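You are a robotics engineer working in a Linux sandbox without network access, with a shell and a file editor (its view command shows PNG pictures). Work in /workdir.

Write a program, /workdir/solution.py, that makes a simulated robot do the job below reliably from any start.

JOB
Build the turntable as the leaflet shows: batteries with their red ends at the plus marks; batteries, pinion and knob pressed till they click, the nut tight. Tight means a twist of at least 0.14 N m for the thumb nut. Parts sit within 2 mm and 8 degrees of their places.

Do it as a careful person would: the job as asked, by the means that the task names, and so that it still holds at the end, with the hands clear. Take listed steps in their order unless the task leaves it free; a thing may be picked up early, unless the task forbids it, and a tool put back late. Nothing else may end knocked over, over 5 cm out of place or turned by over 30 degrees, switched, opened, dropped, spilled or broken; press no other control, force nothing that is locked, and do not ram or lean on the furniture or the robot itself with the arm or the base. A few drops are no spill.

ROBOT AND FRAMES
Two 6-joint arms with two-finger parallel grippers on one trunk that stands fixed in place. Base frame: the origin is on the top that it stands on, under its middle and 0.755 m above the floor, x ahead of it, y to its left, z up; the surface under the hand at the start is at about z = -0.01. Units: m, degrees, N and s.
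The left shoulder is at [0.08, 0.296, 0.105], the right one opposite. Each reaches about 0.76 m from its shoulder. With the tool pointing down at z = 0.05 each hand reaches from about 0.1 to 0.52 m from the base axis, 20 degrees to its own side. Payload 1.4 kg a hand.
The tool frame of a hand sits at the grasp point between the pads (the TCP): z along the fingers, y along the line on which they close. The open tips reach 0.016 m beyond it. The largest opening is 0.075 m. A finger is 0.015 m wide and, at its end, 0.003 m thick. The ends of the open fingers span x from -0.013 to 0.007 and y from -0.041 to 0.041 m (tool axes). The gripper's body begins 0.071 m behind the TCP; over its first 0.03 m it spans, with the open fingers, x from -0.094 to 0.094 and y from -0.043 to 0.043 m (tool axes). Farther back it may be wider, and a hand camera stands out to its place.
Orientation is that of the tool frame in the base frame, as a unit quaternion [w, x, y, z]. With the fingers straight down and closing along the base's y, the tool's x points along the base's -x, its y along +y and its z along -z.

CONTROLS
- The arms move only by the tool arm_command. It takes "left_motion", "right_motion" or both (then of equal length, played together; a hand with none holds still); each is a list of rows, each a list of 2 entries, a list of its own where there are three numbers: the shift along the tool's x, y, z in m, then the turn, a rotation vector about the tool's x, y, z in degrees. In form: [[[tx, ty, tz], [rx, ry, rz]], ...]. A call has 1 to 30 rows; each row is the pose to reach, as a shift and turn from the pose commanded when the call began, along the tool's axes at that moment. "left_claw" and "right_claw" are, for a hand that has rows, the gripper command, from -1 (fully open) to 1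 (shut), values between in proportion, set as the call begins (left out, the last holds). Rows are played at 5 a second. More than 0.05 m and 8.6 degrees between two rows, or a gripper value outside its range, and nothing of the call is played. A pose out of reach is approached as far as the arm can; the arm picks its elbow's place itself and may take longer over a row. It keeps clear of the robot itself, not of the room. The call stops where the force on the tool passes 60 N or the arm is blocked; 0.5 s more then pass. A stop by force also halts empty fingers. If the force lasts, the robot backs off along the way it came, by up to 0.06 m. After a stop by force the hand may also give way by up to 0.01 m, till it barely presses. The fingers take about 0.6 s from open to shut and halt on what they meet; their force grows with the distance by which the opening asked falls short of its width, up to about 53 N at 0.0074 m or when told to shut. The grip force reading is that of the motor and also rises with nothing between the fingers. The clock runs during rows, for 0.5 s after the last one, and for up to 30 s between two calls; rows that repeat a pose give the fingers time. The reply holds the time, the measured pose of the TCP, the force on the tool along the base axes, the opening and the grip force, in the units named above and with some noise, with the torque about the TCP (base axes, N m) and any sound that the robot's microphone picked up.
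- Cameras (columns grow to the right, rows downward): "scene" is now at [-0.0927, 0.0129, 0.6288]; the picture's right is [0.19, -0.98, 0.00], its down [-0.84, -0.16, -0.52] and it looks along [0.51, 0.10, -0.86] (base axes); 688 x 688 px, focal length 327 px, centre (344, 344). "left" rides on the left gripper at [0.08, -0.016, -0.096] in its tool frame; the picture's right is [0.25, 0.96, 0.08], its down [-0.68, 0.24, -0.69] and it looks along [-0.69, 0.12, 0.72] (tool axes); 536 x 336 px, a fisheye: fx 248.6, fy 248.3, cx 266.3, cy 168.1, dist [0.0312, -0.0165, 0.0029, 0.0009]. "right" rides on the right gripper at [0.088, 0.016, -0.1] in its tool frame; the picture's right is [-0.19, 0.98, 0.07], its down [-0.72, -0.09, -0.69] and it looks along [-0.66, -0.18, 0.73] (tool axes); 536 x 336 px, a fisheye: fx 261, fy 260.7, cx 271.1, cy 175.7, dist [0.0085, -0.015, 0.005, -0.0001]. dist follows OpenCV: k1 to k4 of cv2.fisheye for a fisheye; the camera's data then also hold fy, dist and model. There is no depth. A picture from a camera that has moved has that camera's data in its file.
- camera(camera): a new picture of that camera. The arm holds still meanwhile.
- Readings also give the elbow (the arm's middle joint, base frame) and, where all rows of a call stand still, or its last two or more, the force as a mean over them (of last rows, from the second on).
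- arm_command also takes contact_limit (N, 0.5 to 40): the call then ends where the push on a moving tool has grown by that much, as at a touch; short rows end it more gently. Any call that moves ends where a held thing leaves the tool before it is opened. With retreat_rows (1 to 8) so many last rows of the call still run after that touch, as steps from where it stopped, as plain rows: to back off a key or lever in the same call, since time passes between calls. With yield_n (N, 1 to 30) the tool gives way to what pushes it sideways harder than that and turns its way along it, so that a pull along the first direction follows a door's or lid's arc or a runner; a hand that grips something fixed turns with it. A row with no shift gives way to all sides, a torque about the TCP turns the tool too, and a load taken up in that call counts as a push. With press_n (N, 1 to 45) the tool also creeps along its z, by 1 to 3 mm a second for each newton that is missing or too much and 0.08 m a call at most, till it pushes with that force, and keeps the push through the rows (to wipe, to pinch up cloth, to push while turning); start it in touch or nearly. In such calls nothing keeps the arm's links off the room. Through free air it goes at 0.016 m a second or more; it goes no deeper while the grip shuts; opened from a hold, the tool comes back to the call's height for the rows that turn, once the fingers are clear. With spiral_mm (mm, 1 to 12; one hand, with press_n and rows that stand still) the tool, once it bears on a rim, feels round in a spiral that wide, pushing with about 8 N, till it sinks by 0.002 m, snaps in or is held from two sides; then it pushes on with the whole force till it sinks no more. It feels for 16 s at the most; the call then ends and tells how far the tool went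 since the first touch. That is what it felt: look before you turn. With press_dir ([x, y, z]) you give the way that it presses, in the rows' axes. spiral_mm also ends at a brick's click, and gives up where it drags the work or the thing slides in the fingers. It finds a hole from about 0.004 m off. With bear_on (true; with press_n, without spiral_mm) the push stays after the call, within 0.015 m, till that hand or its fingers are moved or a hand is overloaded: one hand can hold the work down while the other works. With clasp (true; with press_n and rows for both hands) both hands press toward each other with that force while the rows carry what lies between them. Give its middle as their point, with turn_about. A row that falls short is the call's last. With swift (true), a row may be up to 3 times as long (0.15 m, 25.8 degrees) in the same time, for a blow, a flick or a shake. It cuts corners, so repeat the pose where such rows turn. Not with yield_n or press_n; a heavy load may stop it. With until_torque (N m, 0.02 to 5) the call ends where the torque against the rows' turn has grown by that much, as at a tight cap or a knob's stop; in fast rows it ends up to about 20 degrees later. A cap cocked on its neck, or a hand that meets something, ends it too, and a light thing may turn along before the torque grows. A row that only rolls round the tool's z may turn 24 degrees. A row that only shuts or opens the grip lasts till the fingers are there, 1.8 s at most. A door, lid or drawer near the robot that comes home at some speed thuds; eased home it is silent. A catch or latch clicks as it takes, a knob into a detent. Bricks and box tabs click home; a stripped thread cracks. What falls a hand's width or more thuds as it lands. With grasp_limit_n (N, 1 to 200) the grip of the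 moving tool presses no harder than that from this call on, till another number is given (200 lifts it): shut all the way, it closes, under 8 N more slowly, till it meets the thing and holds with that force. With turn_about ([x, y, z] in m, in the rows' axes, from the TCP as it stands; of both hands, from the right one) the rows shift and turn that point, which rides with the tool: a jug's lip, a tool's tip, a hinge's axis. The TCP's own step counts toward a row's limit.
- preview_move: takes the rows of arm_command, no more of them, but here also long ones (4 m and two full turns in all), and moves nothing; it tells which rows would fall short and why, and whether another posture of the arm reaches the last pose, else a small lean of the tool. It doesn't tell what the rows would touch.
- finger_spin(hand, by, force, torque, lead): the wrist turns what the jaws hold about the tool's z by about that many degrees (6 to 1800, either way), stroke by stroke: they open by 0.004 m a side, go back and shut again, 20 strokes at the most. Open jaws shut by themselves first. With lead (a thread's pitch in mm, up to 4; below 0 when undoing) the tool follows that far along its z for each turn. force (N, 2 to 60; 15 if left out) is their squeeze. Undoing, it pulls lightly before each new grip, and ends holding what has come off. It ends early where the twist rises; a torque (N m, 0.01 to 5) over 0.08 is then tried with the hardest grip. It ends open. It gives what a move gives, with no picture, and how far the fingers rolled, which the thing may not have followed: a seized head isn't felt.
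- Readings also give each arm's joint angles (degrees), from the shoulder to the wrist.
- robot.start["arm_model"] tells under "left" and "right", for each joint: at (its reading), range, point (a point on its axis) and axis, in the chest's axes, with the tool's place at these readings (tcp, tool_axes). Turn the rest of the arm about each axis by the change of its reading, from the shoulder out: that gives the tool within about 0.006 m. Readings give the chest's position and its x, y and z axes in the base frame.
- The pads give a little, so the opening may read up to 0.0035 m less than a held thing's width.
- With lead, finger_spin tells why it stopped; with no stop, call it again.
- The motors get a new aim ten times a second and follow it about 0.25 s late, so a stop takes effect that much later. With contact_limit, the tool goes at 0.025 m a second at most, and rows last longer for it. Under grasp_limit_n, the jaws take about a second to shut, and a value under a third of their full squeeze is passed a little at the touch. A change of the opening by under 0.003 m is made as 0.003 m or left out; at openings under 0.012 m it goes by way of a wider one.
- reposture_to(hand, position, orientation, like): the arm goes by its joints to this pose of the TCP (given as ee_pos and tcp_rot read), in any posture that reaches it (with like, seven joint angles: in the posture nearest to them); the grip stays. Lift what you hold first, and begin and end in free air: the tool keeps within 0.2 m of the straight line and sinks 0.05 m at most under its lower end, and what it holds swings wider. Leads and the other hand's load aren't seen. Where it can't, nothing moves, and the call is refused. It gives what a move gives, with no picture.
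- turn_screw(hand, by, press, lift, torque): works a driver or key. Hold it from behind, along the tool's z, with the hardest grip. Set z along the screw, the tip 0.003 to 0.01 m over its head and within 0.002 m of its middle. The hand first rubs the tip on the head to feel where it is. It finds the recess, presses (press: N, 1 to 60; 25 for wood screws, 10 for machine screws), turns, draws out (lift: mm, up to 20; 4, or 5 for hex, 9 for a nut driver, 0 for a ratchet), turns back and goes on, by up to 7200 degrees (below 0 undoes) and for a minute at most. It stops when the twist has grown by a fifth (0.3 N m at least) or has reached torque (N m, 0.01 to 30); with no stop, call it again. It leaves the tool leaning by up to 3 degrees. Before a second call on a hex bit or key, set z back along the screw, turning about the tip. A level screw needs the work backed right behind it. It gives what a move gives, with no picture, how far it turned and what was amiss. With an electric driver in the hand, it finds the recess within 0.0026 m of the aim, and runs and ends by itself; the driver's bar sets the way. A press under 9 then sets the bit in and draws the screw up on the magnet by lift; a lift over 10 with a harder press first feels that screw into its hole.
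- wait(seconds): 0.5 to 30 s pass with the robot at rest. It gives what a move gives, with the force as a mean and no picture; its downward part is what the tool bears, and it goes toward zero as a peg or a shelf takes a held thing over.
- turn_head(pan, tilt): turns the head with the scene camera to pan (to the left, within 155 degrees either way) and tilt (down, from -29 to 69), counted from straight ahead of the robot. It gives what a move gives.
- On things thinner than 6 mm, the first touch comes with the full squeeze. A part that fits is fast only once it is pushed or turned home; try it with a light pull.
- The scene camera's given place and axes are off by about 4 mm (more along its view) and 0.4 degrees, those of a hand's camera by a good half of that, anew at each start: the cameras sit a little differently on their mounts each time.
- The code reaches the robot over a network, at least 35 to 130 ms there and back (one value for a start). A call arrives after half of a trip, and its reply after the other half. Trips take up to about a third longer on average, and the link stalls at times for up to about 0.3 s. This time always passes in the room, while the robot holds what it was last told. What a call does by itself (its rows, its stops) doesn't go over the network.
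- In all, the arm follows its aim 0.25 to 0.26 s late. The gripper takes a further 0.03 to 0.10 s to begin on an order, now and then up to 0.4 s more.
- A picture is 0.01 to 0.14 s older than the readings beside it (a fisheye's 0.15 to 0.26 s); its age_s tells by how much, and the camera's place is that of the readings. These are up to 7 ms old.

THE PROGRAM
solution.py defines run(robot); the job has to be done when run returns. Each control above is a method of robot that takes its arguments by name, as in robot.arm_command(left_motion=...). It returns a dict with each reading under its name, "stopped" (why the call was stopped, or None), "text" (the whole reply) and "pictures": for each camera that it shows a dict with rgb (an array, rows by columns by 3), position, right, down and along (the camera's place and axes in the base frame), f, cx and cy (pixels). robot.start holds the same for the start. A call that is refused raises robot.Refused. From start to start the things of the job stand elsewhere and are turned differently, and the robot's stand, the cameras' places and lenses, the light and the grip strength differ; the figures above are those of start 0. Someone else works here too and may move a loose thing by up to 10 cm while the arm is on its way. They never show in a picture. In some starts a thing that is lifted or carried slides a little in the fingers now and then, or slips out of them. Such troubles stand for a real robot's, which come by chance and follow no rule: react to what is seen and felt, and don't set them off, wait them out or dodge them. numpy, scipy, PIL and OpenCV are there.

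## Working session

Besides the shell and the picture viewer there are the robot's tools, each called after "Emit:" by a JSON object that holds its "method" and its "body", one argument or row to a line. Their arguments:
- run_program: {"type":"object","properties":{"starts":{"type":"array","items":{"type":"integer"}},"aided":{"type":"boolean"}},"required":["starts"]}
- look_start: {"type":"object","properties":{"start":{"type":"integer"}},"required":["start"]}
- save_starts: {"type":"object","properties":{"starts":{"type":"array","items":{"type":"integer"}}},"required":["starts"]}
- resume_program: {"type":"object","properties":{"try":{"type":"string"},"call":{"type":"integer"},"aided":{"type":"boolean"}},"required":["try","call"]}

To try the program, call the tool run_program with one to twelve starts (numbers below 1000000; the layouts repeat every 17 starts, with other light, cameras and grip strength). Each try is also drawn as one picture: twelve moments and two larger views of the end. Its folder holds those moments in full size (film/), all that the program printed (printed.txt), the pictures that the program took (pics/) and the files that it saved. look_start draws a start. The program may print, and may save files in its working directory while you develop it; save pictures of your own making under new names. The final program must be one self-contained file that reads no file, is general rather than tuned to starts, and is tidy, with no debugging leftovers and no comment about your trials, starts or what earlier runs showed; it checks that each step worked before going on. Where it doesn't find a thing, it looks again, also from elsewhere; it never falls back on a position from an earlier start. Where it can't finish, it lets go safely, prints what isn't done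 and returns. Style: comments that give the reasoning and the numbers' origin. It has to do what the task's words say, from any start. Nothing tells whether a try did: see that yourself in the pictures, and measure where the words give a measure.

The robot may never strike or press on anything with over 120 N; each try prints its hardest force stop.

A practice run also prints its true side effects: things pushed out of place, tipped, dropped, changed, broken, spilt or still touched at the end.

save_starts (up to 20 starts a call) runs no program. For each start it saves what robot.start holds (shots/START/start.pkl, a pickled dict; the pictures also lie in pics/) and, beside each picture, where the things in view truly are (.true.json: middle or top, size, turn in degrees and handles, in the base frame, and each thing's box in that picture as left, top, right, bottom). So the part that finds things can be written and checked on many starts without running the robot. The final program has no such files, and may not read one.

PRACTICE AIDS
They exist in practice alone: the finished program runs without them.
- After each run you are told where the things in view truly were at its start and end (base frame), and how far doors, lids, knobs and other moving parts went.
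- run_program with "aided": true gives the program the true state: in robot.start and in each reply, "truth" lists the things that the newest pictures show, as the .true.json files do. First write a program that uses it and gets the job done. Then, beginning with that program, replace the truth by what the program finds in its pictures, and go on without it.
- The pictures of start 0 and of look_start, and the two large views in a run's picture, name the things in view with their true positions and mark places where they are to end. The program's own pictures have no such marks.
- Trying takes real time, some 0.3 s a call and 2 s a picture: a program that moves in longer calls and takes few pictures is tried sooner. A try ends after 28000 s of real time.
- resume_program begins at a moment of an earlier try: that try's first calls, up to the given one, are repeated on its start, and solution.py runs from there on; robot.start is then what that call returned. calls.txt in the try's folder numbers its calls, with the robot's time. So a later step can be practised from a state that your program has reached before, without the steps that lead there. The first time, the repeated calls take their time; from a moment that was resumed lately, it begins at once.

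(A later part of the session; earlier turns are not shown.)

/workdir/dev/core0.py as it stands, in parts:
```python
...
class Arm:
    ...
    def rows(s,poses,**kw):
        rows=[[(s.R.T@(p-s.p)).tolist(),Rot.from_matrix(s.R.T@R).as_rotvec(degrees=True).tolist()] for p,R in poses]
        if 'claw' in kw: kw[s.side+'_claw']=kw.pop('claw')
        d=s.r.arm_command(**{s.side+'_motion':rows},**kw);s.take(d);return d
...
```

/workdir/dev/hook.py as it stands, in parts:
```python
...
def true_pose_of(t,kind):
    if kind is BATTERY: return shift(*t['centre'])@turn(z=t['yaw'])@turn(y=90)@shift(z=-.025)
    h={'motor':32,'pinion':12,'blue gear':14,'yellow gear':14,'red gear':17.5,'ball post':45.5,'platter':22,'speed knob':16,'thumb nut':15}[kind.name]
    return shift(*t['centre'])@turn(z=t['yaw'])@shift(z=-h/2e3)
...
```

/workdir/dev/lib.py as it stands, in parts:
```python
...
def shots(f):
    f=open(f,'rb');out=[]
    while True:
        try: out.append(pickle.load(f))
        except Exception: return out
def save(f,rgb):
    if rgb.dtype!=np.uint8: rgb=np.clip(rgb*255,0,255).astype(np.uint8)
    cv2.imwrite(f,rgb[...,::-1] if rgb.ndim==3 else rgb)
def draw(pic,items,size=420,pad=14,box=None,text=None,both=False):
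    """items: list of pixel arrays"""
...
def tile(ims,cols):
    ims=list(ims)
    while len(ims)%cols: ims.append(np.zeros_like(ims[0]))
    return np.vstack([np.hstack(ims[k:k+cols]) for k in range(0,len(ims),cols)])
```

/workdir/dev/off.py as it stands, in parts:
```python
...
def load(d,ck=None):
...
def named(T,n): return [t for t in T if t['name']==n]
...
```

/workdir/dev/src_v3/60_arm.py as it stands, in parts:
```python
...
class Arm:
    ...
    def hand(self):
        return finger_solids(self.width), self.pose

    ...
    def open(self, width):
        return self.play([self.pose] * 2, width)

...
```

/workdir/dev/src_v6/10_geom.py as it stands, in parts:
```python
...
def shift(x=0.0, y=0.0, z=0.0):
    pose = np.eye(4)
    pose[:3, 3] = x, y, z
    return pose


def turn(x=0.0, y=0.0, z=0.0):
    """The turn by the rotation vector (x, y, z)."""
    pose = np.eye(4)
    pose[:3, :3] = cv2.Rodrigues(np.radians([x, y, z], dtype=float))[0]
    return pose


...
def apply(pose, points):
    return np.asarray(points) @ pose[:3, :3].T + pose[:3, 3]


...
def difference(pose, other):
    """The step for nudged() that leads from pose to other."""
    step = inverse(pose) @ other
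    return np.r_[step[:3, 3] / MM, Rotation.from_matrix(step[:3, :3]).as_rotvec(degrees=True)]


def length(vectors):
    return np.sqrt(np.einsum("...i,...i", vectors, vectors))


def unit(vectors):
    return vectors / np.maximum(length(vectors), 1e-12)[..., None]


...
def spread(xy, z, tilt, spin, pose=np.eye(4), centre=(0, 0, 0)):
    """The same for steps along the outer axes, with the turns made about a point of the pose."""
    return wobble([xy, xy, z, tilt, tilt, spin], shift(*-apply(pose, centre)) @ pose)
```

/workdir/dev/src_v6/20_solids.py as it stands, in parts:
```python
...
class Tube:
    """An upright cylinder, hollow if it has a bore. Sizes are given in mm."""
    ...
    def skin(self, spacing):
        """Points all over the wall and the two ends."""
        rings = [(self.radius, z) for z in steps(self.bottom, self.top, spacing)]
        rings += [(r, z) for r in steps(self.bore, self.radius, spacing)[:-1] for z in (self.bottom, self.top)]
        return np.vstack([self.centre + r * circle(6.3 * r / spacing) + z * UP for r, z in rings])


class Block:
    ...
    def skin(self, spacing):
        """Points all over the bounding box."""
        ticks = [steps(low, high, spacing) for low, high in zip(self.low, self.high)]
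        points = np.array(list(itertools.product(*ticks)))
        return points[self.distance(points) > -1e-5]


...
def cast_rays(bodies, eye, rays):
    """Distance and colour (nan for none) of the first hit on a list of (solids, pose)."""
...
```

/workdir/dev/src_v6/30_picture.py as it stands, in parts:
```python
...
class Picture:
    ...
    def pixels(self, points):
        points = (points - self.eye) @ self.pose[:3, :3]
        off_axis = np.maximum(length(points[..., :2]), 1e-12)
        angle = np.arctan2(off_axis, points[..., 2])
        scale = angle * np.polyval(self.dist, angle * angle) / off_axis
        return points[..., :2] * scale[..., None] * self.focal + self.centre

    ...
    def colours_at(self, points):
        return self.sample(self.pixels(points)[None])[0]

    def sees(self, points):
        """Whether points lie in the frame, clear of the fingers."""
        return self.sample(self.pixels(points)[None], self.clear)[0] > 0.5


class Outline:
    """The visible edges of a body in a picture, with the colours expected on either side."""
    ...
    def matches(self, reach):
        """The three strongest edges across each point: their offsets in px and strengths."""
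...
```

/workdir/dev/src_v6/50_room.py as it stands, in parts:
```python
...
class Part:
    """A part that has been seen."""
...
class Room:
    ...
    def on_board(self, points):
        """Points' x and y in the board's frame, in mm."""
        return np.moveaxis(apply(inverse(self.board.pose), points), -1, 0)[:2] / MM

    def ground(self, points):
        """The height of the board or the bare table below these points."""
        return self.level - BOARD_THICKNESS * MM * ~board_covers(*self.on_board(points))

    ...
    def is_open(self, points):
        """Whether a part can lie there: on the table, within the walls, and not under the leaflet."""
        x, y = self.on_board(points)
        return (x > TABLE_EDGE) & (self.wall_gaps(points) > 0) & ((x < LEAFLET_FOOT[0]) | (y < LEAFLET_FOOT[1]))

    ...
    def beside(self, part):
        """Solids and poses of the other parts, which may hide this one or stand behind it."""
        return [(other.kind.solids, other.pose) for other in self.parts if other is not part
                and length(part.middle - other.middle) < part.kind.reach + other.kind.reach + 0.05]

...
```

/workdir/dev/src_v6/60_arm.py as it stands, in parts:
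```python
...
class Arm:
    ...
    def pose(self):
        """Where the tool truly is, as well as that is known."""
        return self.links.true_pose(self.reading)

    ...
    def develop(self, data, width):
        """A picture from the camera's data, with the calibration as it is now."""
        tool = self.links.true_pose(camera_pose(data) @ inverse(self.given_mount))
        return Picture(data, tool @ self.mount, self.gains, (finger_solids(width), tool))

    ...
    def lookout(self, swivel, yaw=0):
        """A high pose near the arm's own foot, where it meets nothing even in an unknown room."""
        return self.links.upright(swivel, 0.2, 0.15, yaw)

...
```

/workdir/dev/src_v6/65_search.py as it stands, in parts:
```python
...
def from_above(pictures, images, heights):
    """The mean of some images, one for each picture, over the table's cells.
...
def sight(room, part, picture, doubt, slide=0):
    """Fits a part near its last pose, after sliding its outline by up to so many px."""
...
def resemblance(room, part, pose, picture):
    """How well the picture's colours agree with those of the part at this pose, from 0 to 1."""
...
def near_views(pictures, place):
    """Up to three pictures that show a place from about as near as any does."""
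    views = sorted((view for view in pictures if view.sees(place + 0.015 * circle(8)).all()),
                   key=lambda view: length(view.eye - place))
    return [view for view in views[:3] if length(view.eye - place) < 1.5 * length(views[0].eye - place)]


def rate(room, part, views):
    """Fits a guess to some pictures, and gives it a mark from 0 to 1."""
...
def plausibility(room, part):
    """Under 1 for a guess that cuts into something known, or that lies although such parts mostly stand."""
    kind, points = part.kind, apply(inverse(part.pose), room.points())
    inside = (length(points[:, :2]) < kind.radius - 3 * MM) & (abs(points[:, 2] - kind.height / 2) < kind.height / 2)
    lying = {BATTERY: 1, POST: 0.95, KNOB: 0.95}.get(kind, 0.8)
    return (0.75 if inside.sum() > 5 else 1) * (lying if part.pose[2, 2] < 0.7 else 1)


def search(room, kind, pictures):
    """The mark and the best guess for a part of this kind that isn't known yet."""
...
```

View /tmp/a.png

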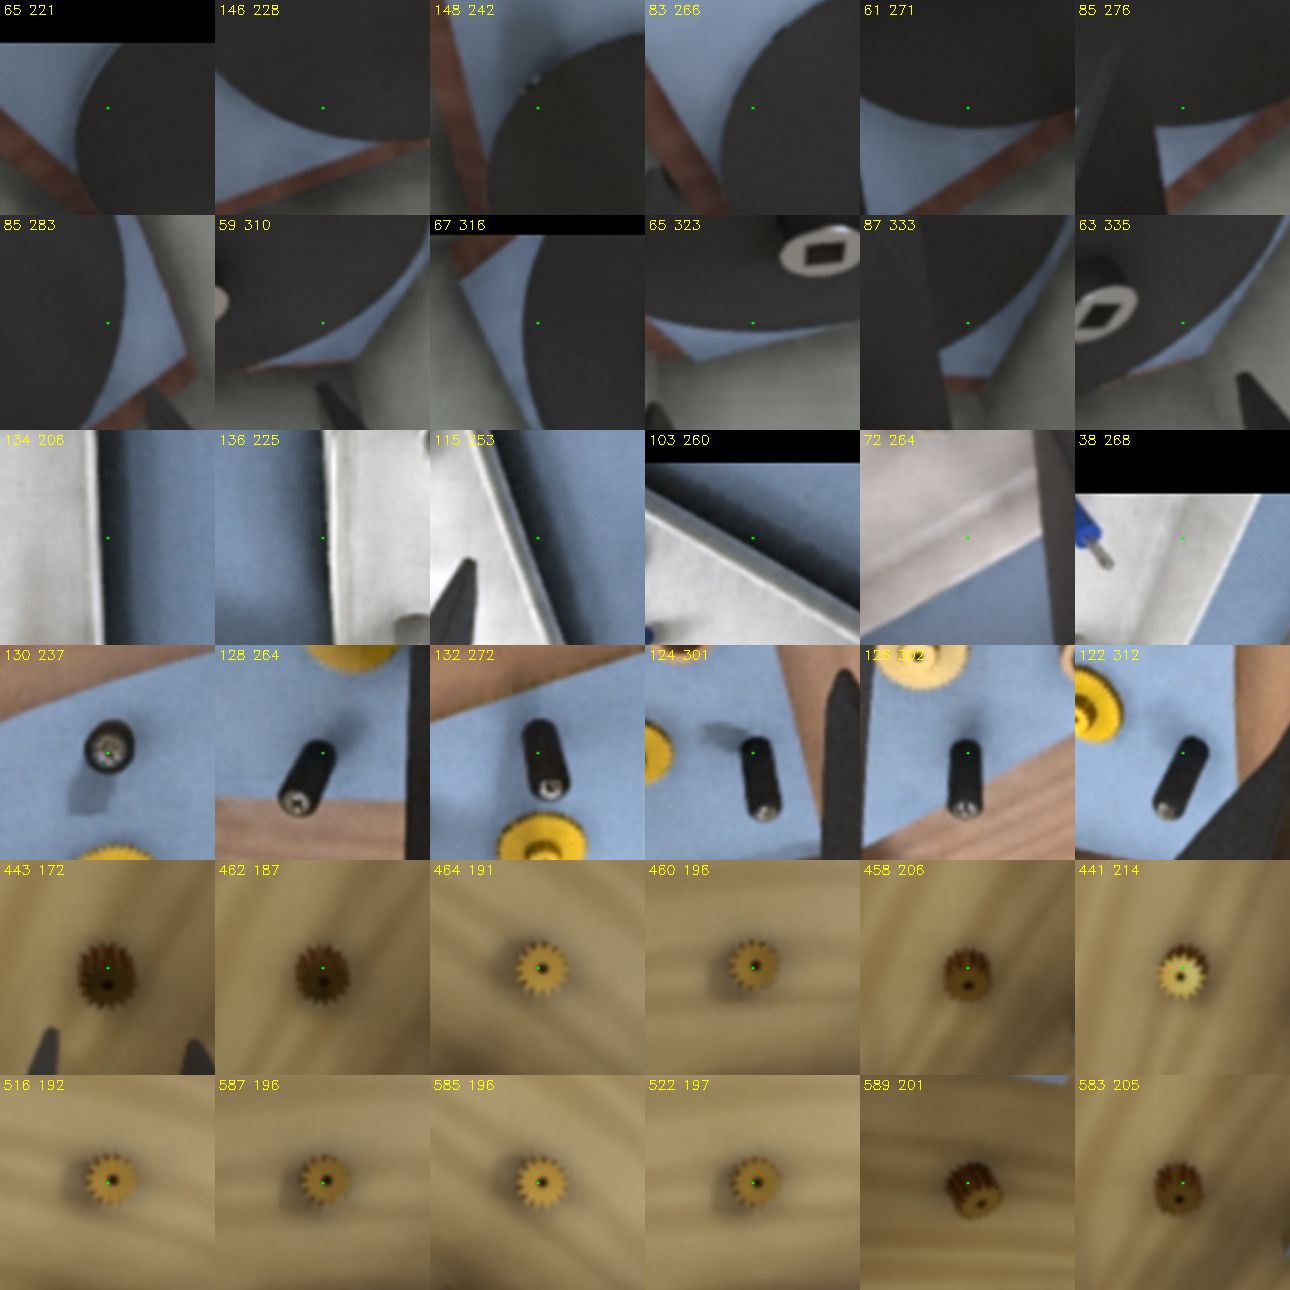

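```bash
cd /workdir && cat >> dev/off.py <<'E'
def survey_set(d):
    """room with only the big parts, arms, truth and the pictures up to the survey's end"""
    d='/workdir/runs/'+d;f=sorted(glob.glob(d+'/ck*.pkl'),key=lambda f:int(f.split('ck')[-1][:-4]))
    st=pickle.load(open(f[0],'rb'));n=int(f[0].split('ck')[-1][:-4])
    if isinstance(st,dict): st=pickle.load(open(f[-1],'rb'));n=9999
    else:
        st=dict(room=st.room,arms=st.arms)
        for l in open(d+'/log.txt'):
            if l.startswith('  #'): n=int(l.split()[0][1:])
            if l.startswith('redness'): break
    sh=[s for s in shots(d+'/shots.pk') if s['n']<=n];T={}
    for s in sh:
        for t in s['truth'] or []:
            k=(t['name'],)+tuple(np.round(t['centre'],3))
            if not any(o[0]==k[0] and length(np.array(o[1:])-k[1:])<.005 for o in T): T[k]=t
    A={a.side:a for a in st['arms']};room=st['room']
    for a in st['arms']: a.rest=a.lookout(40 if a.side=='left' else 0)
    room.parts=[room.board,Part(FEET,np.eye(4))]+[p for p in room.parts if p.kind.name in('housing','platter')]
    return st,room,list(T.values()),[A[s['cam']].develop(s,s['read'][s['cam']+'_gripper_width']*1e3) for s in sh[2:]]
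E
cat > /tmp/f.py <<'E'
import sys;sys.path.insert(0,'/workdir/dev')
from off import *
for r in ('039_start24','039_start31'):
    st,room,T,P=survey_set(r)
    for k in (RED_GEAR,BLUE_GEAR,YELLOW_GEAR):
        m,p=search(room,k,P);room.parts.append(p)
    print([t['centre'] for t in named(T,'ball post')])
    for t in named(T,'ball post'):
        p=Part(POST,true_pose_of(t,POST));m=rate(room,p,near_views(P,p.middle));print(round(m,2),plausibility(room,p),room.is_open(p.middle),room.on_board(p.middle))
    for i in range(4):
        lib.SPY.log=sys.stdout if (i==3 or r.endswith('31') and i==1) else open('/dev/null','w')
        m,p=search(room,POST,P);room.parts.append(p);print(m,p.middle)
E
python /tmp/f.py
```

```text
[[0.17, 0.446, 0.025], [0.149, 0.238, 0.025], [0.172, 0.485, 0.025], [0.121, 0.629, 0.025]]
0.87 1 True [-122.06  293.66]
0.73 1 True [-164.59   87.7 ]
0.87 1 True [-117.    333.63]
0.53 1 True [-152.4   480.54]
0.6736773677737884 [0.17 0.45 0.03]
0.8521668913852795 [0.17 0.49 0.02]
0.5302994070429838 [0.37 0.22 0.01]
search ball post [ 212.5  -320.      1.32] 0.23031912275177188
search ball post [155.   290.     1.32] 0.24744317109144043
search ball post [375.   257.5    1.32] 0.4101036704952512
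search ball post [ 72.5  420.    -7.68] 0.4101036704952512
search ball post [140.   555.     1.32] 0.4101036704952512
search ball post [145.   490.     1.32] 0.4101036704952512
search ball post [155.   425.     1.32] 0.4101036704952512
search ball post [ 267.5  -240.      1.32] 0.4101036704952512
search ball post [162.5  362.5    1.32] 0.4101036704952512
search ball post [120.   630.     1.32] 0.48738311379391114
search ball post [490.    -2.5    1.32] 0.48738311379391114
search ball post [ 427.5  -145.      1.32] 0.48738311379391114
search ball post [117.5  632.5    1.32] 0.4986193092427809
search ball post [255.    92.5    1.32] 0.4986193092427809
search ball post [382.5  192.5    1.32] 0.4986193092427809
search ball post [155.   267.5    1.32] 0.4986193092427809
search ball post [370.   302.5    1.32] 0.4986193092427809
search ball post [150.   550.     1.32] 0.4986193092427809
search ball post [385.   172.5    1.32] 0.5690118093346899
search ball post [382.5  322.5    1.32] 0.5690118093346899
search ball post [372.5  280.     1.32] 0.5690118093346899
search ball post [157.5  167.5    1.32] 0.5690118093346899
search ball post [152.5  240.     1.32] 0.7300411460873439
0.7300411460873439 [0.15 0.24 0.02]
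search red gear [302.5  450.     1.95] 0.6642880744420576
search blue gear [307.5  362.5    1.95] 0.6587682352054678
search yellow gear [285.   580.     1.95] 0.5617200312731867
search yellow gear [275.   585.     1.95] 0.5792998036247061
search yellow gear [ 192.5  -385.      1.95] 0.5792998036247061
search yellow gear [280.   -70.    -7.05] 0.5792998036247061
search yellow gear [285.   582.5    1.95] 0.5792998036247061
search yellow gear [232.5  567.5    1.95] 0.5792998036247061
search yellow gear [230.   502.5    1.95] 0.5792998036247061
search yellow gear [220.   380.     1.95] 0.5792998036247061
search yellow gear [ 195.   -382.5     1.95] 0.5792998036247061
search yellow gear [ 152.5  -267.5     1.95] 0.5792998036247061
search yellow gear [382.5   42.5   -7.05] 0.5792998036247061
search yellow gear [227.5  442.5    1.95] 0.5792998036247061
search yellow gear [282.5  -72.5   -7.05] 0.5792998036247061
search yellow gear [ 200.   -380.      1.95] 0.5792998036247061
search yellow gear [385.   -85.    -7.05] 0.5792998036247061
search yellow gear [290.   570.     1.95] 0.5792998036247061
search yellow gear [232.5  502.5    1.95] 0.5792998036247061
search yellow gear [270.   565.     1.95] 0.5792998036247061
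search yellow gear [227.5  437.5    1.95] 0.5792998036247061
search yellow gear [295.   590.     1.95] 0.5792998036247061
search yellow gear [230.   565.     1.95] 0.5792998036247061
search yellow gear [360.    20.    -7.05] 0.5792998036247061
search yellow gear [370.    17.5   -7.05] 0.5792998036247061
search yellow gear [375.   -80.    -7.05] 0.5792998036247061
[[0.224, 0.37, 0.025], [0.251, 0.431, 0.025], [0.219, 0.465, 0.025], [0.138, 0.56, 0.016]]
0.87 1 True [-136.25  204.36]
0.77 1 True [-114.78  265.63]
0.59 1 True [-151.34  296.61]
0.79 1 True [-239.84  386.72]
0.7801139069886586 [0.23 0.37 0.02]
search ball post [ 157.5  -265.      1.95] 0.23621427926154365
search ball post [337.5  357.5    1.95] 0.25884592160569436
search ball post [412.5  197.5    1.95] 0.28825349877074175
search ball post [222.5  357.5    1.95] 0.28825349877074175
search ball post [235.   562.5    1.95] 0.28825349877074175
search ball post [230.   497.5    1.95] 0.28825349877074175
search ball post [277.5  -70.    -7.05] 0.28825349877074175
search ball post [225.   432.5    1.95] 0.28825349877074175
search ball post [ 157.5  -262.5     1.95] 0.28825349877074175
search ball post [135.   555.    -7.05] 0.7921006398905397
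0.7921006398905397 [0.13 0.56 0.02]
0.6488812916168932 [0.22 0.46 0.02]
search ball post [ 157.5  -265.      1.95] 0.23621427926154365
search ball post [337.5  357.5    1.95] 0.25884592160569436
search ball post [412.5  197.5    1.95] 0.28825349877074175
search ball post [222.5  357.5    1.95] 0.28825349877074175
search ball post [235.   562.5    1.95] 0.28825349877074175
search ball post [230.   497.5    1.95] 0.28825349877074175
search ball post [225.   432.5    1.95] 0.28825349877074175
search ball post [277.5  -70.    -7.05] 0.28825349877074175
search ball post [ 157.5  -262.5     1.95] 0.28825349877074175
search ball post [ 200.   -375.      1.95] 0.28825349877074175
search ball post [475.    82.5    1.95] 0.2897207528447349
search ball post [132.5  702.5   -7.05] 0.2897207528447349
search ball post [250.   432.5    1.95] 0.7219772691631948
0.7219772691631948 [0.25 0.43 0.02]
```

```bash
cd /workdir && cat > dev/tt.py <<'E'
# marks of the true parts, by their ingredients
import sys;sys.path.insert(0,'/workdir/dev')
from off import *
from multiprocessing import Pool
SETS=['030_start%d'%n for n in (12,15,18,20,23,26,34,47)]+['039_start%d'%n for n in (0,3,12,13,15,24,31,43)]+['035_start3','035_start5']
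def true_parts(room,T,P):
    out=[]
    for kind in dict.fromkeys(KIT):
        for t in named(T,kind.name):
            c=np.array(t['centre'])
            if kind is BATTERY: gs=[true_pose_of(dict(t,yaw=t['yaw']+f),kind) for f in(0,180)]
            elif t.get('tilt',0)>60: gs=[shift(*c)@turn(z=y)@turn(y=90)@shift(*-kind.middle) for y in range(0,360,20)]
            else: gs=[true_pose_of(t,kind)]
            ps=[Part(kind,g) for g in gs];V=near_views(P,c);ms=[rate(room,p,V) for p in ps];out.append((max(ms),ps[np.argmax(ms)],t))
    return out
def one(r):
    try: st,room,T,P=survey_set(r)
    except Exception as e: print(r,e);return []
    o=[]
    for m,p,t in true_parts(room,T,P):
        for v in near_views(P,p.middle):
            fit=sight(room,p,v,p.spread(3,1,2,2),6);k=p.kind
            core=apply(fit.pose,k.middle+0.7*(k.skin[::1+len(k.skin)//80]-k.middle));rays=unit(core-v.eye);_,col=cast_rays([(k.solids,fit.pose)],v.eye,rays);s=v.sees(core)
            o.append((r,k.name,m,fit.support,resemblance(room,p,fit.pose,v),fit.count,v.colours_at(core)[s],col[s]))
    return o
if __name__=='__main__':
    R=sum(Pool(2).map(one,SETS,1),[]);pickle.dump(R,open('/tmp/tt.pkl','wb'))
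    for k in dict.fromkeys(KIT):
        a=np.array([e[2:6] for e in R if e[1]==k.name]);print(k.name,len(a),*[n+str(np.percentile(a[:,i],[0,5,25,50])) for i,n in enumerate(('mark','sup','res','cnt'))])
        seen=np.vstack([e[6] for e in R if e[1]==k.name]);want=np.vstack([e[7] for e in R if e[1]==k.name])
        for w in np.unique(want[~np.isnan(want[:,0])],axis=0):
            s=seen[(want==w).all(1)]
            if len(s)>.04*len(seen): l=np.log(s.clip(0)+.06);print('    ',w,len(s),np.exp(np.median(l,0))-.06,'shade sd',l.mean(1).std().round(2),'hue sd',length((l-l.mean(1)[:,None]).std(0)).round(2))
E
time python dev/tt.py
```

```text
red gear 54 mark[0.59 0.61 0.68 0.72] sup[0.74 0.79 0.85 0.89] res[0.33 0.45 0.61 0.71] cnt[ 98.  101.3 112.  117. ]
     [0.15 0.03 0.03] 335 [0.3  0.04 0.04] shade sd 0.37 hue sd 0.27
     [0.59 0.18 0.16] 601 [0.48 0.11 0.11] shade sd 0.26 hue sd 0.31
     [0.74 0.22 0.2 ] 2946 [0.67 0.23 0.22] shade sd 0.22 hue sd 0.24
blue gear 54 mark[0.58 0.63 0.8  0.83] sup[0.59 0.8  0.9  0.94] res[0.49 0.56 0.78 0.86] cnt[49.   54.   61.25 64.5 ]
     [0.18 0.3  0.58] 635 [0.09 0.19 0.38] shade sd 0.28 hue sd 0.19
     [0.22 0.38 0.72] 2736 [0.24 0.38 0.68] shade sd 0.21 hue sd 0.15
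yellow gear 54 mark[0.47 0.5  0.53 0.62] sup[0.63 0.72 0.82 0.9 ] res[0.05 0.17 0.49 0.63] cnt[55. 62. 65. 68.]
     [0.64 0.5  0.1 ] 544 [0.49 0.36 0.06] shade sd 0.31 hue sd 0.31
     [0.8  0.62 0.12] 3017 [0.79 0.62 0.17] shade sd 0.23 hue sd 0.35
battery 162 mark[0.3  0.47 0.69 0.76] sup[0.25 0.58 0.87 0.94] res[0.44 0.57 0.66 0.73] cnt[19.  39.1 51.  57. ]
     [0.11 0.34 0.19] 8654 [0.2  0.4  0.27] shade sd 0.22 hue sd 0.17
     [0.59 0.18 0.16] 2751 [0.6  0.22 0.17] shade sd 0.23 hue sd 0.26
ball post 216 mark[0.53 0.63 0.76 0.81] sup[0.48 0.73 0.83 0.88] res[0.71 0.82 0.88 0.91] cnt[20. 24. 28. 30.]
     [0.12 0.12 0.13] 8016 [0.13 0.12 0.13] shade sd 0.22 hue sd 0.07
     [0.15 0.15 0.16] 2963 [0.15 0.15 0.15] shade sd 0.22 hue sd 0.04
     [0.48 0.48 0.48] 2039 [0.27 0.27 0.28] shade sd 0.3 hue sd 0.04
     [0.6 0.6 0.6] 2966 [0.44 0.42 0.42] shade sd 0.21 hue sd 0.05
speed knob 54 mark[0.62 0.67 0.86 0.94] sup[0.86 0.93 1.   1.  ] res[0.74 0.84 0.93 0.96] cnt[20.  21.  23.  24.5]
     [0.12 0.12 0.13] 1090 [0.12 0.12 0.13] shade sd 0.25 hue sd 0.08
     [0.15 0.15 0.16] 2366 [0.19 0.19 0.19] shade sd 0.18 hue sd 0.04
thumb nut 53 mark[0.56 0.58 0.76 0.81] sup[0.5  0.68 0.92 0.98] res[0.32 0.47 0.69 0.78] cnt[28. 32. 37. 41.]
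     [0.3  0.21 0.05] 443 [0.31 0.25 0.09] shade sd 0.21 hue sd 0.22
     [0.62 0.45 0.12] 3055 [0.5  0.37 0.11] shade sd 0.26 hue sd 0.27
motor 53 mark[0.37 0.47 0.66 0.71] sup[0.53 0.67 0.78 0.87] res[0.55 0.64 0.71 0.74] cnt[41. 45. 47. 49.]
     [0.36 0.28 0.2 ] 628 [0.37 0.3  0.21] shade sd 0.21 hue sd 0.19
     [0.48 0.48 0.48] 604 [0.41 0.35 0.26] shade sd 0.27 hue sd 0.27
     [0.62 0.45 0.12] 699 [0.43 0.35 0.2 ] shade sd 0.32 hue sd 0.22
     [0.7  0.7  0.75] 1429 [0.56 0.54 0.54] shade sd 0.29 hue sd 0.07
pinion 54 mark[0.52 0.54 0.65 0.74] sup[0.09 0.59 0.89 0.93] res[0.04 0.31 0.6  0.76] cnt[26.   26.65 28.25 30.  ]
     [0.21 0.14 0.03] 305 [0.35 0.24 0.04] shade sd 0.35 hue sd 0.26
     [0.3  0.21 0.05] 1029 [0.3  0.19 0.05] shade sd 0.29 hue sd 0.32
     [0.62 0.45 0.12] 2758 [0.53 0.4  0.16] shade sd 0.35 hue sd 0.26
real	0m37.137s
user	0m54.422s
sys	0m2.140s
```

```bash
cd /workdir && cat > /tmp/f.py <<'E'
import sys;sys.path.insert(0,'/workdir/dev')
from off import *
ims=[]
for r in ('039_start24','039_start31'):
    st,room,T,P=survey_set(r);M=[]
    old=lib.patches
    def pp(room,seen,radius,count):
        M.append(seen);return old(room,seen,radius,count)
    lib.patches=pp;lib.SURE=2;lib.postures=lambda *a:[]
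    search(room,POST,P);lib.patches=old
    h=room.ground(TABLE)+.0137
    rgb=np.dstack([from_above(P,[p.smooth[...,c] for p in P],h) for c in range(3)])
    for m in [rgb]+[np.dstack([m*2]*3) for m in M]:
        ims.append(cv2.resize(np.clip(m[60:220,340:540]*255,0,255).astype(np.uint8),None,fx=3,fy=3))
save('/tmp/a.png',tile([ims[i] for i in (0,4,1,5,3,7)],2))
E
python /tmp/f.py
```

```text
(no output)
```

View /tmp/a.png

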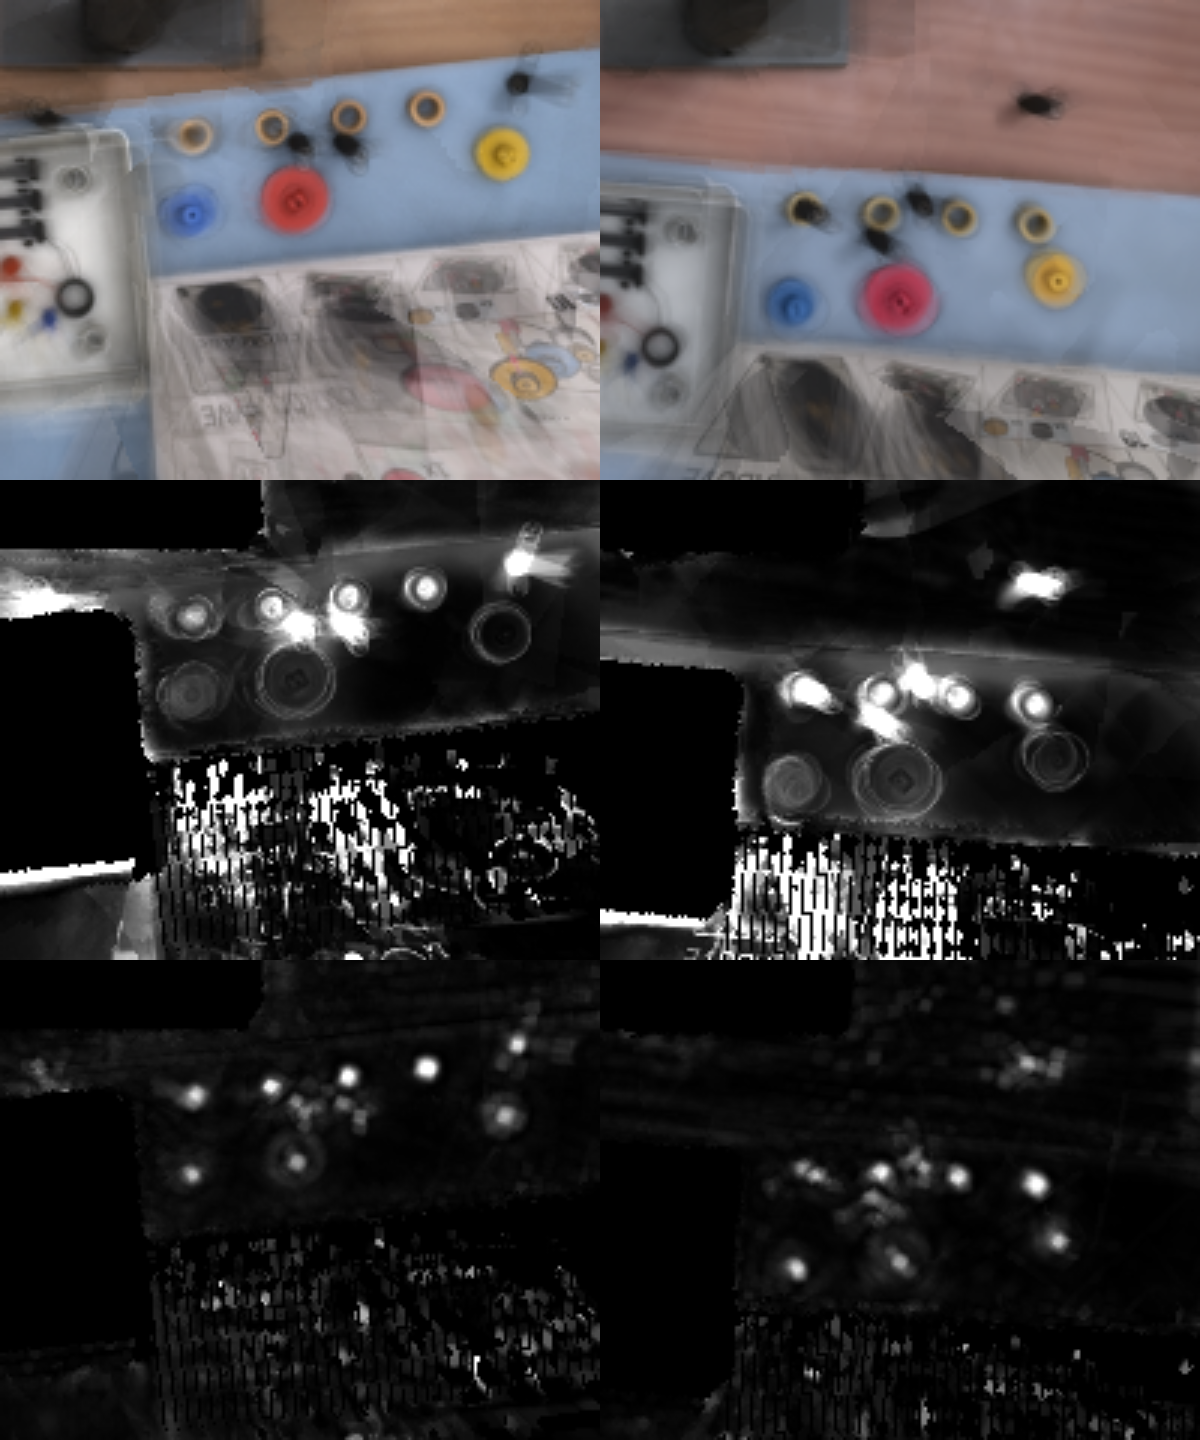

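```bash
cd /workdir && cat > /tmp/f.py <<'E'
import sys;sys.path.insert(0,'/workdir/dev')
from off import *
import tt
ims=[]
old=lib.mark_of
def mk(room,part,fit,v):
    m=old(room,part,fit,v)
    ims.append(draw(v,[Outline(v,part.kind.solids,fit.pose,[v.hand,*room.beside(part)]).pixels],215,8,text=f'{fit.support:.2f} {m:.2f} z{fit.pose[2,3]*1e3:.0f}'));return m
lib.mark_of=mk
st,room,T,P=survey_set('039_start24')
t=named(T,'ball post')[3];p=Part(POST,true_pose_of(t,POST));print(rate(room,p,near_views(P,p.middle)))
st,room,T,P=survey_set('039_start31')
t=named(T,'ball post')[2];p=Part(POST,true_pose_of(t,POST));print(rate(room,p,near_views(P,p.middle)))
t=named(T,'yellow gear')[0];p=Part(YELLOW_GEAR,true_pose_of(t,YELLOW_GEAR));print(rate(room,p,near_views(P,p.middle)))
st,room,T,P=survey_set('039_start3');A={a.side:a for a in st['arms']}
S=shots('runs/039_start3/shots.pk')
for hi in (456,460,464,600):
    P=[A[s['cam']].develop(s,75) for s in S if 444<s['n']<=hi]
    p=Part(PINION,shift(.141,.048,-.0095));print(rate(room,p,near_views(P,p.middle)))
R=pickle.load(open('/tmp/tt.pkl','rb'))
for r,k,m in sorted({e[:3] for e in R if e[2]<.56 and e[1] in('battery','motor')},key=lambda e:e[2])[:7]:
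    st,room,T,P=survey_set(r);lib.mark_of=old
    p=min([e for e in tt.true_parts(room,named(T,k),P)],key=lambda e:e[0]);print(r,k,m,p[2]['centre'],p[2].get('tilt'));lib.mark_of=mk;rate(room,p[1],near_views(P,p[1].middle))
save('/tmp/a.png',tile(ims,6))
E
python /tmp/f.py
```

```text
0.5290803729934324
0.5912862008986619
0.5440985749818308
0.4113203737162572
0.49819995432545827
0.3048027924990502
0.3258866133615873
030_start23 battery 0.30005644900657236 [0.194, -0.298, 0.006] 21
039_start31 motor 0.3718449190885373 [0.153, -0.14, 0.018] 0
030_start47 battery 0.4627251362717613 [0.437, -0.096, 0.009] 21
030_start26 battery 0.46450466871249485 [0.397, -0.064, 0.007] 15
039_start13 battery 0.519661475477515 [0.437, -0.096, 0.009] 21
035_start5 motor 0.5299886626273262 [0.234, -0.182, 0.019] 0
```

View /tmp/a.png

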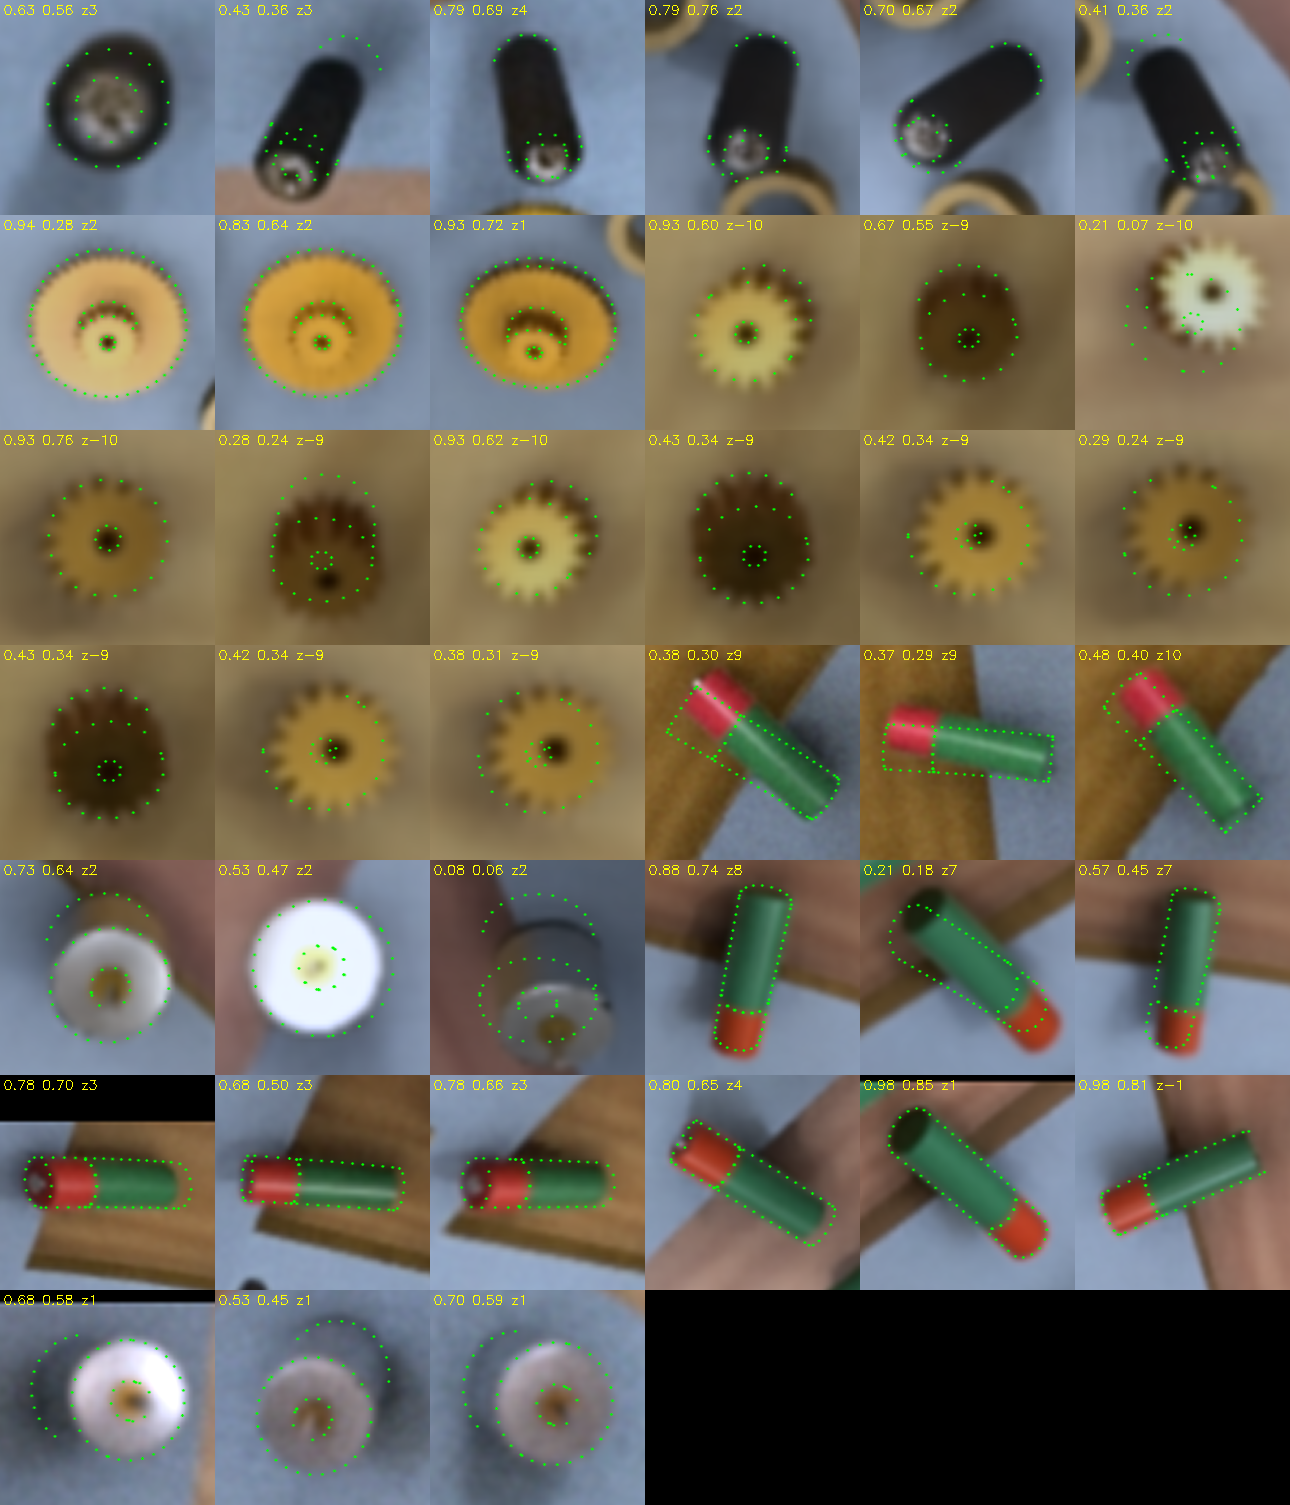

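```bash
cd /workdir && cat > dev/hz.py <<'E'
# per kind: belief-true height at the grasp, and the error found when seated / put down
import sys,re,glob,numpy as np
np.set_printoptions(precision=1,suppress=True,linewidth=200)
def nums(s): return [float(x) for x in re.findall(r'-?\d+\.?\d*(?:e-?\d+)?',s)]
D={}
for d in sum([glob.glob(f'/workdir/runs/{a}_*') for a in sys.argv[1:]],[]):
    L=open(d+'/log.txt').read().split('\n');cur=None;rows=[]
    for i,l in enumerate(L):
        if l.startswith('at grasp') and L[i+1].startswith('TRUTH'): t=L[i+1];cur=[t[6:t.index('[')].strip(),nums(t.split('belief-true')[1])[2],np.nan,L[i-2].split()[2]];rows.append(cur)
        if l.startswith('LOWER') and cur: cur[2]=nums(l)[2]
    for r in rows: D.setdefault(r[0],[]).append((r[1]-np.median([q[1] for q in rows]),r[2],r[3]=='l'))
for k,v in D.items():
    v=np.array(v);print(k,'bt',v[:,0].mean().round(1),v[:,0].std().round(1),'low',np.nanmean(v[:,1]).round(1),np.nanstd(v[:,1]).round(1),*[f'{a:.1f}/{b:.1f}' for a,b,c in v if b==b][:16])
E
python dev/hz.py 039 2>/dev/null
```

```text
battery bt 0.4 1.7 low 4.9 1.3 -0.1/5.7 1.2/5.0 0.2/5.0 0.0/3.2 1.5/4.5 -1.2/5.2 -1.1/6.6 -0.4/4.4 -0.2/4.7 3.0/3.9 1.5/4.3 2.6/4.1 3.7/4.3 0.7/6.8 2.2/5.6 0.3/4.9
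motor bt -0.5 1.0 low 2.2 1.9 0.6/3.7 0.4/1.7 0.2/5.2 0.2/5.0 0.0/0.7 0.0/1.4 0.1/1.3 -0.4/0.7 -0.9/-0.3
pinion bt 0.8 1.8 low 0.8 0.2 3.5/0.6 0.1/0.6 3.1/1.0 1.0/0.8 -0.1/0.8
blue gear bt 1.8 2.0 low 0.3 0.4 4.0/0.9 -0.8/0.4 3.2/-0.3 3.1/0.3 -0.2/0.2
yellow gear bt -0.0 2.0 low -0.3 1.0 -0.1/0.4 -0.8/-1.0 -1.3/0.7 -1.8/-1.9 3.9/0.4
red gear bt -0.1 0.7 low -1.0 0.3 -0.7/-0.8 0.0/-1.2 -0.6/-0.6 -0.7/-1.3 1.2/-0.9
ball post bt -0.1 1.0 low -0.4 1.1 -0.2/-1.1 -0.3/-1.4 -1.2/-2.9 1.8/-0.7 -1.1/0.7 -0.9/1.2 -0.1/1.1 -0.9/0.7 -0.8/0.2 -1.2/-0.6 -0.1/-1.2 0.9/-0.1 -0.7/-0.2 -1.0/-1.0 -1.4/-1.3
platter bt 0.3 2.9 low 0.2 0.1 2.8/0.3 3.7/0.3 2.5/0.0
speed knob bt 0.4 1.9 low 0.7 0.8 1.2/1.2 1.7/1.3 -0.4/-0.3
thumb nut bt -1.8 2.1 low nan nan
```

```bash
cd /workdir && for d in runs/039_*; do awk '/^CHECKPOINT/{k=$2} /^at grasp/{if(k=="motor"||k=="red"||k=="battery") print k,$0; g=1} /^load/{if(g&&(k=="motor"||k=="red"||k=="battery")) print "      ",$0; g=0}' $d/log.txt | sed 's/  */ /g;s/\[ /[/g' | awk '/at grasp/{printf "%s g %s %s %s ->",$1,$4,$5,$6} /load/{split($0,a,"[][]"); print a[2]}'; done | sort | cut -c1-90 | column -c 200
```

```text
bash: column: command not found
```

```bash
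cd /workdir && cat > dev/gr.py <<'E'
# per kind: error at the grasp and the grip as then seen
import sys,re,glob,numpy as np
np.set_printoptions(precision=1,suppress=True,linewidth=200)
def nums(s): return [float(x) for x in re.findall(r'-?\d+\.?\d*(?:e-?\d+)?',s)]
D={}
for d in sum([glob.glob(f'/workdir/runs/{a}_*') for a in sys.argv[1:]],[]):
    g=None
    for l in open(d+'/log.txt'):
        if l.startswith('at grasp'): g=nums(l)
        if l.startswith('load') and g: D.setdefault(l[5:l.index('[')],[]).append(g[:3]+nums(l)[6:9]+[nums(l)[-2]]);g=None
for k,v in D.items():
    v=np.array(v);print(k,len(v),'mean',v.mean(0),'sd',v.std(0),'min',v.min(0)[[0,1,2,6]],'max',v.max(0)[:3])
E
python dev/gr.py 039; cat > /tmp/f.py <<'E'
import sys;sys.path.insert(0,'/workdir/dev')
from off import *
ims=[]
for r in (0,12,15,3,43,31):
    d=f'runs/039_start{r}';L=[l.split() for l in open(d+'/log.txt') if l.startswith('CHECKPOINT pinion')];n=int(L[0][2])
    job=pickle.load(open(f'{d}/ck{n}.pkl','rb'));room=job.room;a=job.arms[0]
    s=[s for s in shots(d+'/shots.pk') if s['n']==n][0];v=a.develop(s,29);p=[p for p in room.parts if p.kind is MOTOR][0]
    o=Outline(v,[Tube(12,20.6,20.7,(.7,.7,.75))],p.pose,[v.hand]);f,st=o.matches(3)
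    sign=np.sign(((o.pixels-o.pixels.mean(0))*o.normals).sum(1));k=length(v.eye-p.middle)/v.focal[0]*1e3
    print(r,np.percentile(f[:,0]*sign*k,[20,50,80]))
    ims.append(draw(v,[Outline(v,MOTOR.solids,p.pose,[v.hand,*room.beside(p)]).pixels],320,8))
    S=shots(d+'/shots.pk');n0=int([l.split() for l in open(d+'/log.txt') if l.startswith('CHECKPOINT motor')][-1][2])
    s=[s for s in S if s['n']>n0][2];v=a.develop(s,38);p=Part(MOTOR,v.hand[1]@shift(z=.027)@DOWN);fit=sight(room,p,v,spread(5,5,.5,.5),15)
    ims.append(draw(v,[Outline(v,MOTOR.solids,fit.pose,[v.hand]).pixels],320,8,text=str(difference(p.pose,fit.pose)[:3])))
save('/tmp/a.png',tile(ims,4))
E
python /tmp/f.py
```

```text
battery  40 mean [-0.3 -0.1 -1.5 -0.3  0.1  0.   0.7] sd [0.8 0.9 1.8 0.4 0.2 0.6 0.1] min [-1.9 -2.  -5.9  0.5] max [1.6 2.3 1.3]
motor  11 mean [0.1 0.  0.1 0.1 0.3 0.2 0.6] sd [0.8 0.5 1.  0.4 0.3 0.1 0.1] min [-1.3 -0.9 -1.5  0.3] max [1.3 1.  1.6]
pinion  7 mean [ 0.  -0.1 -0.2  0.6  0.1  0.2  0.4] sd [0.6 0.5 0.9 0.4 0.1 0.2 0.1] min [-0.7 -0.6 -1.9  0.3] max [0.9 0.9 1. ]
blue gear  5 mean [ 0.1  0.1 -0.1 -0.2  0.1  0.5  0.7] sd [0.4 0.4 0.3 0.5 0.1 0.2 0. ] min [-0.3 -0.6 -0.5  0.7] max [0.7 0.4 0.3]
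yellow gear  5 mean [ 0.  -0.  -1.5  0.1  0.4  0.3  0.8] sd [0.5 0.4 0.6 0.4 0.1 0.3 0. ] min [-0.9 -0.6 -2.2  0.7] max [ 0.4  0.6 -0.7]
red gear  5 mean [ 0.5 -0.2  0.4  0.1  0.2  0.4  0.7] sd [0.4 0.3 0.9 0.2 0.2 0.4 0. ] min [-0.1 -0.6 -1.3  0.6] max [1.  0.1 1.2]
ball post  24 mean [-0.4 -0.   0.1  0.3  0.3  0.   0.7] sd [0.6 0.9 1.3 0.4 0.2 0.3 0.1] min [-1.4 -1.2 -3.4  0.5] max [1.2 2.  2.1]
platter  6 mean [ 0.7 -0.5  0.2  0.2 -0.   0.3  0.9] sd [0.5 0.8 1.4 0.3 0.2 0.4 0. ] min [-0.1 -1.5 -2.6  0.9] max [1.5 0.6 1.6]
speed knob  6 mean [ 0.2 -0.   1.2  0.2  0.  -0.1  1. ] sd [0.8 0.6 0.7 0.2 0.3 0.3 0. ] min [-0.9 -0.9 -0.1  0.9] max [0.9 0.7 2.2]
thumb nut  4 mean [0.3 0.1 1.2 0.4 0.  0.1 0.7] sd [0.8 0.5 0.9 0.2 0.5 0.2 0.1] min [-0.7 -0.6  0.2  0.6] max [1.4 0.6 2.6]
0 [-0.2   1.23  1.73]
12 [-0.09  1.21  1.59]
15 [-0.63  0.2   1.45]
3 [-0.93  0.1   1.51]
43 [-0.45  0.38  1.75]
31 [-0.3   0.83  2.01]
```

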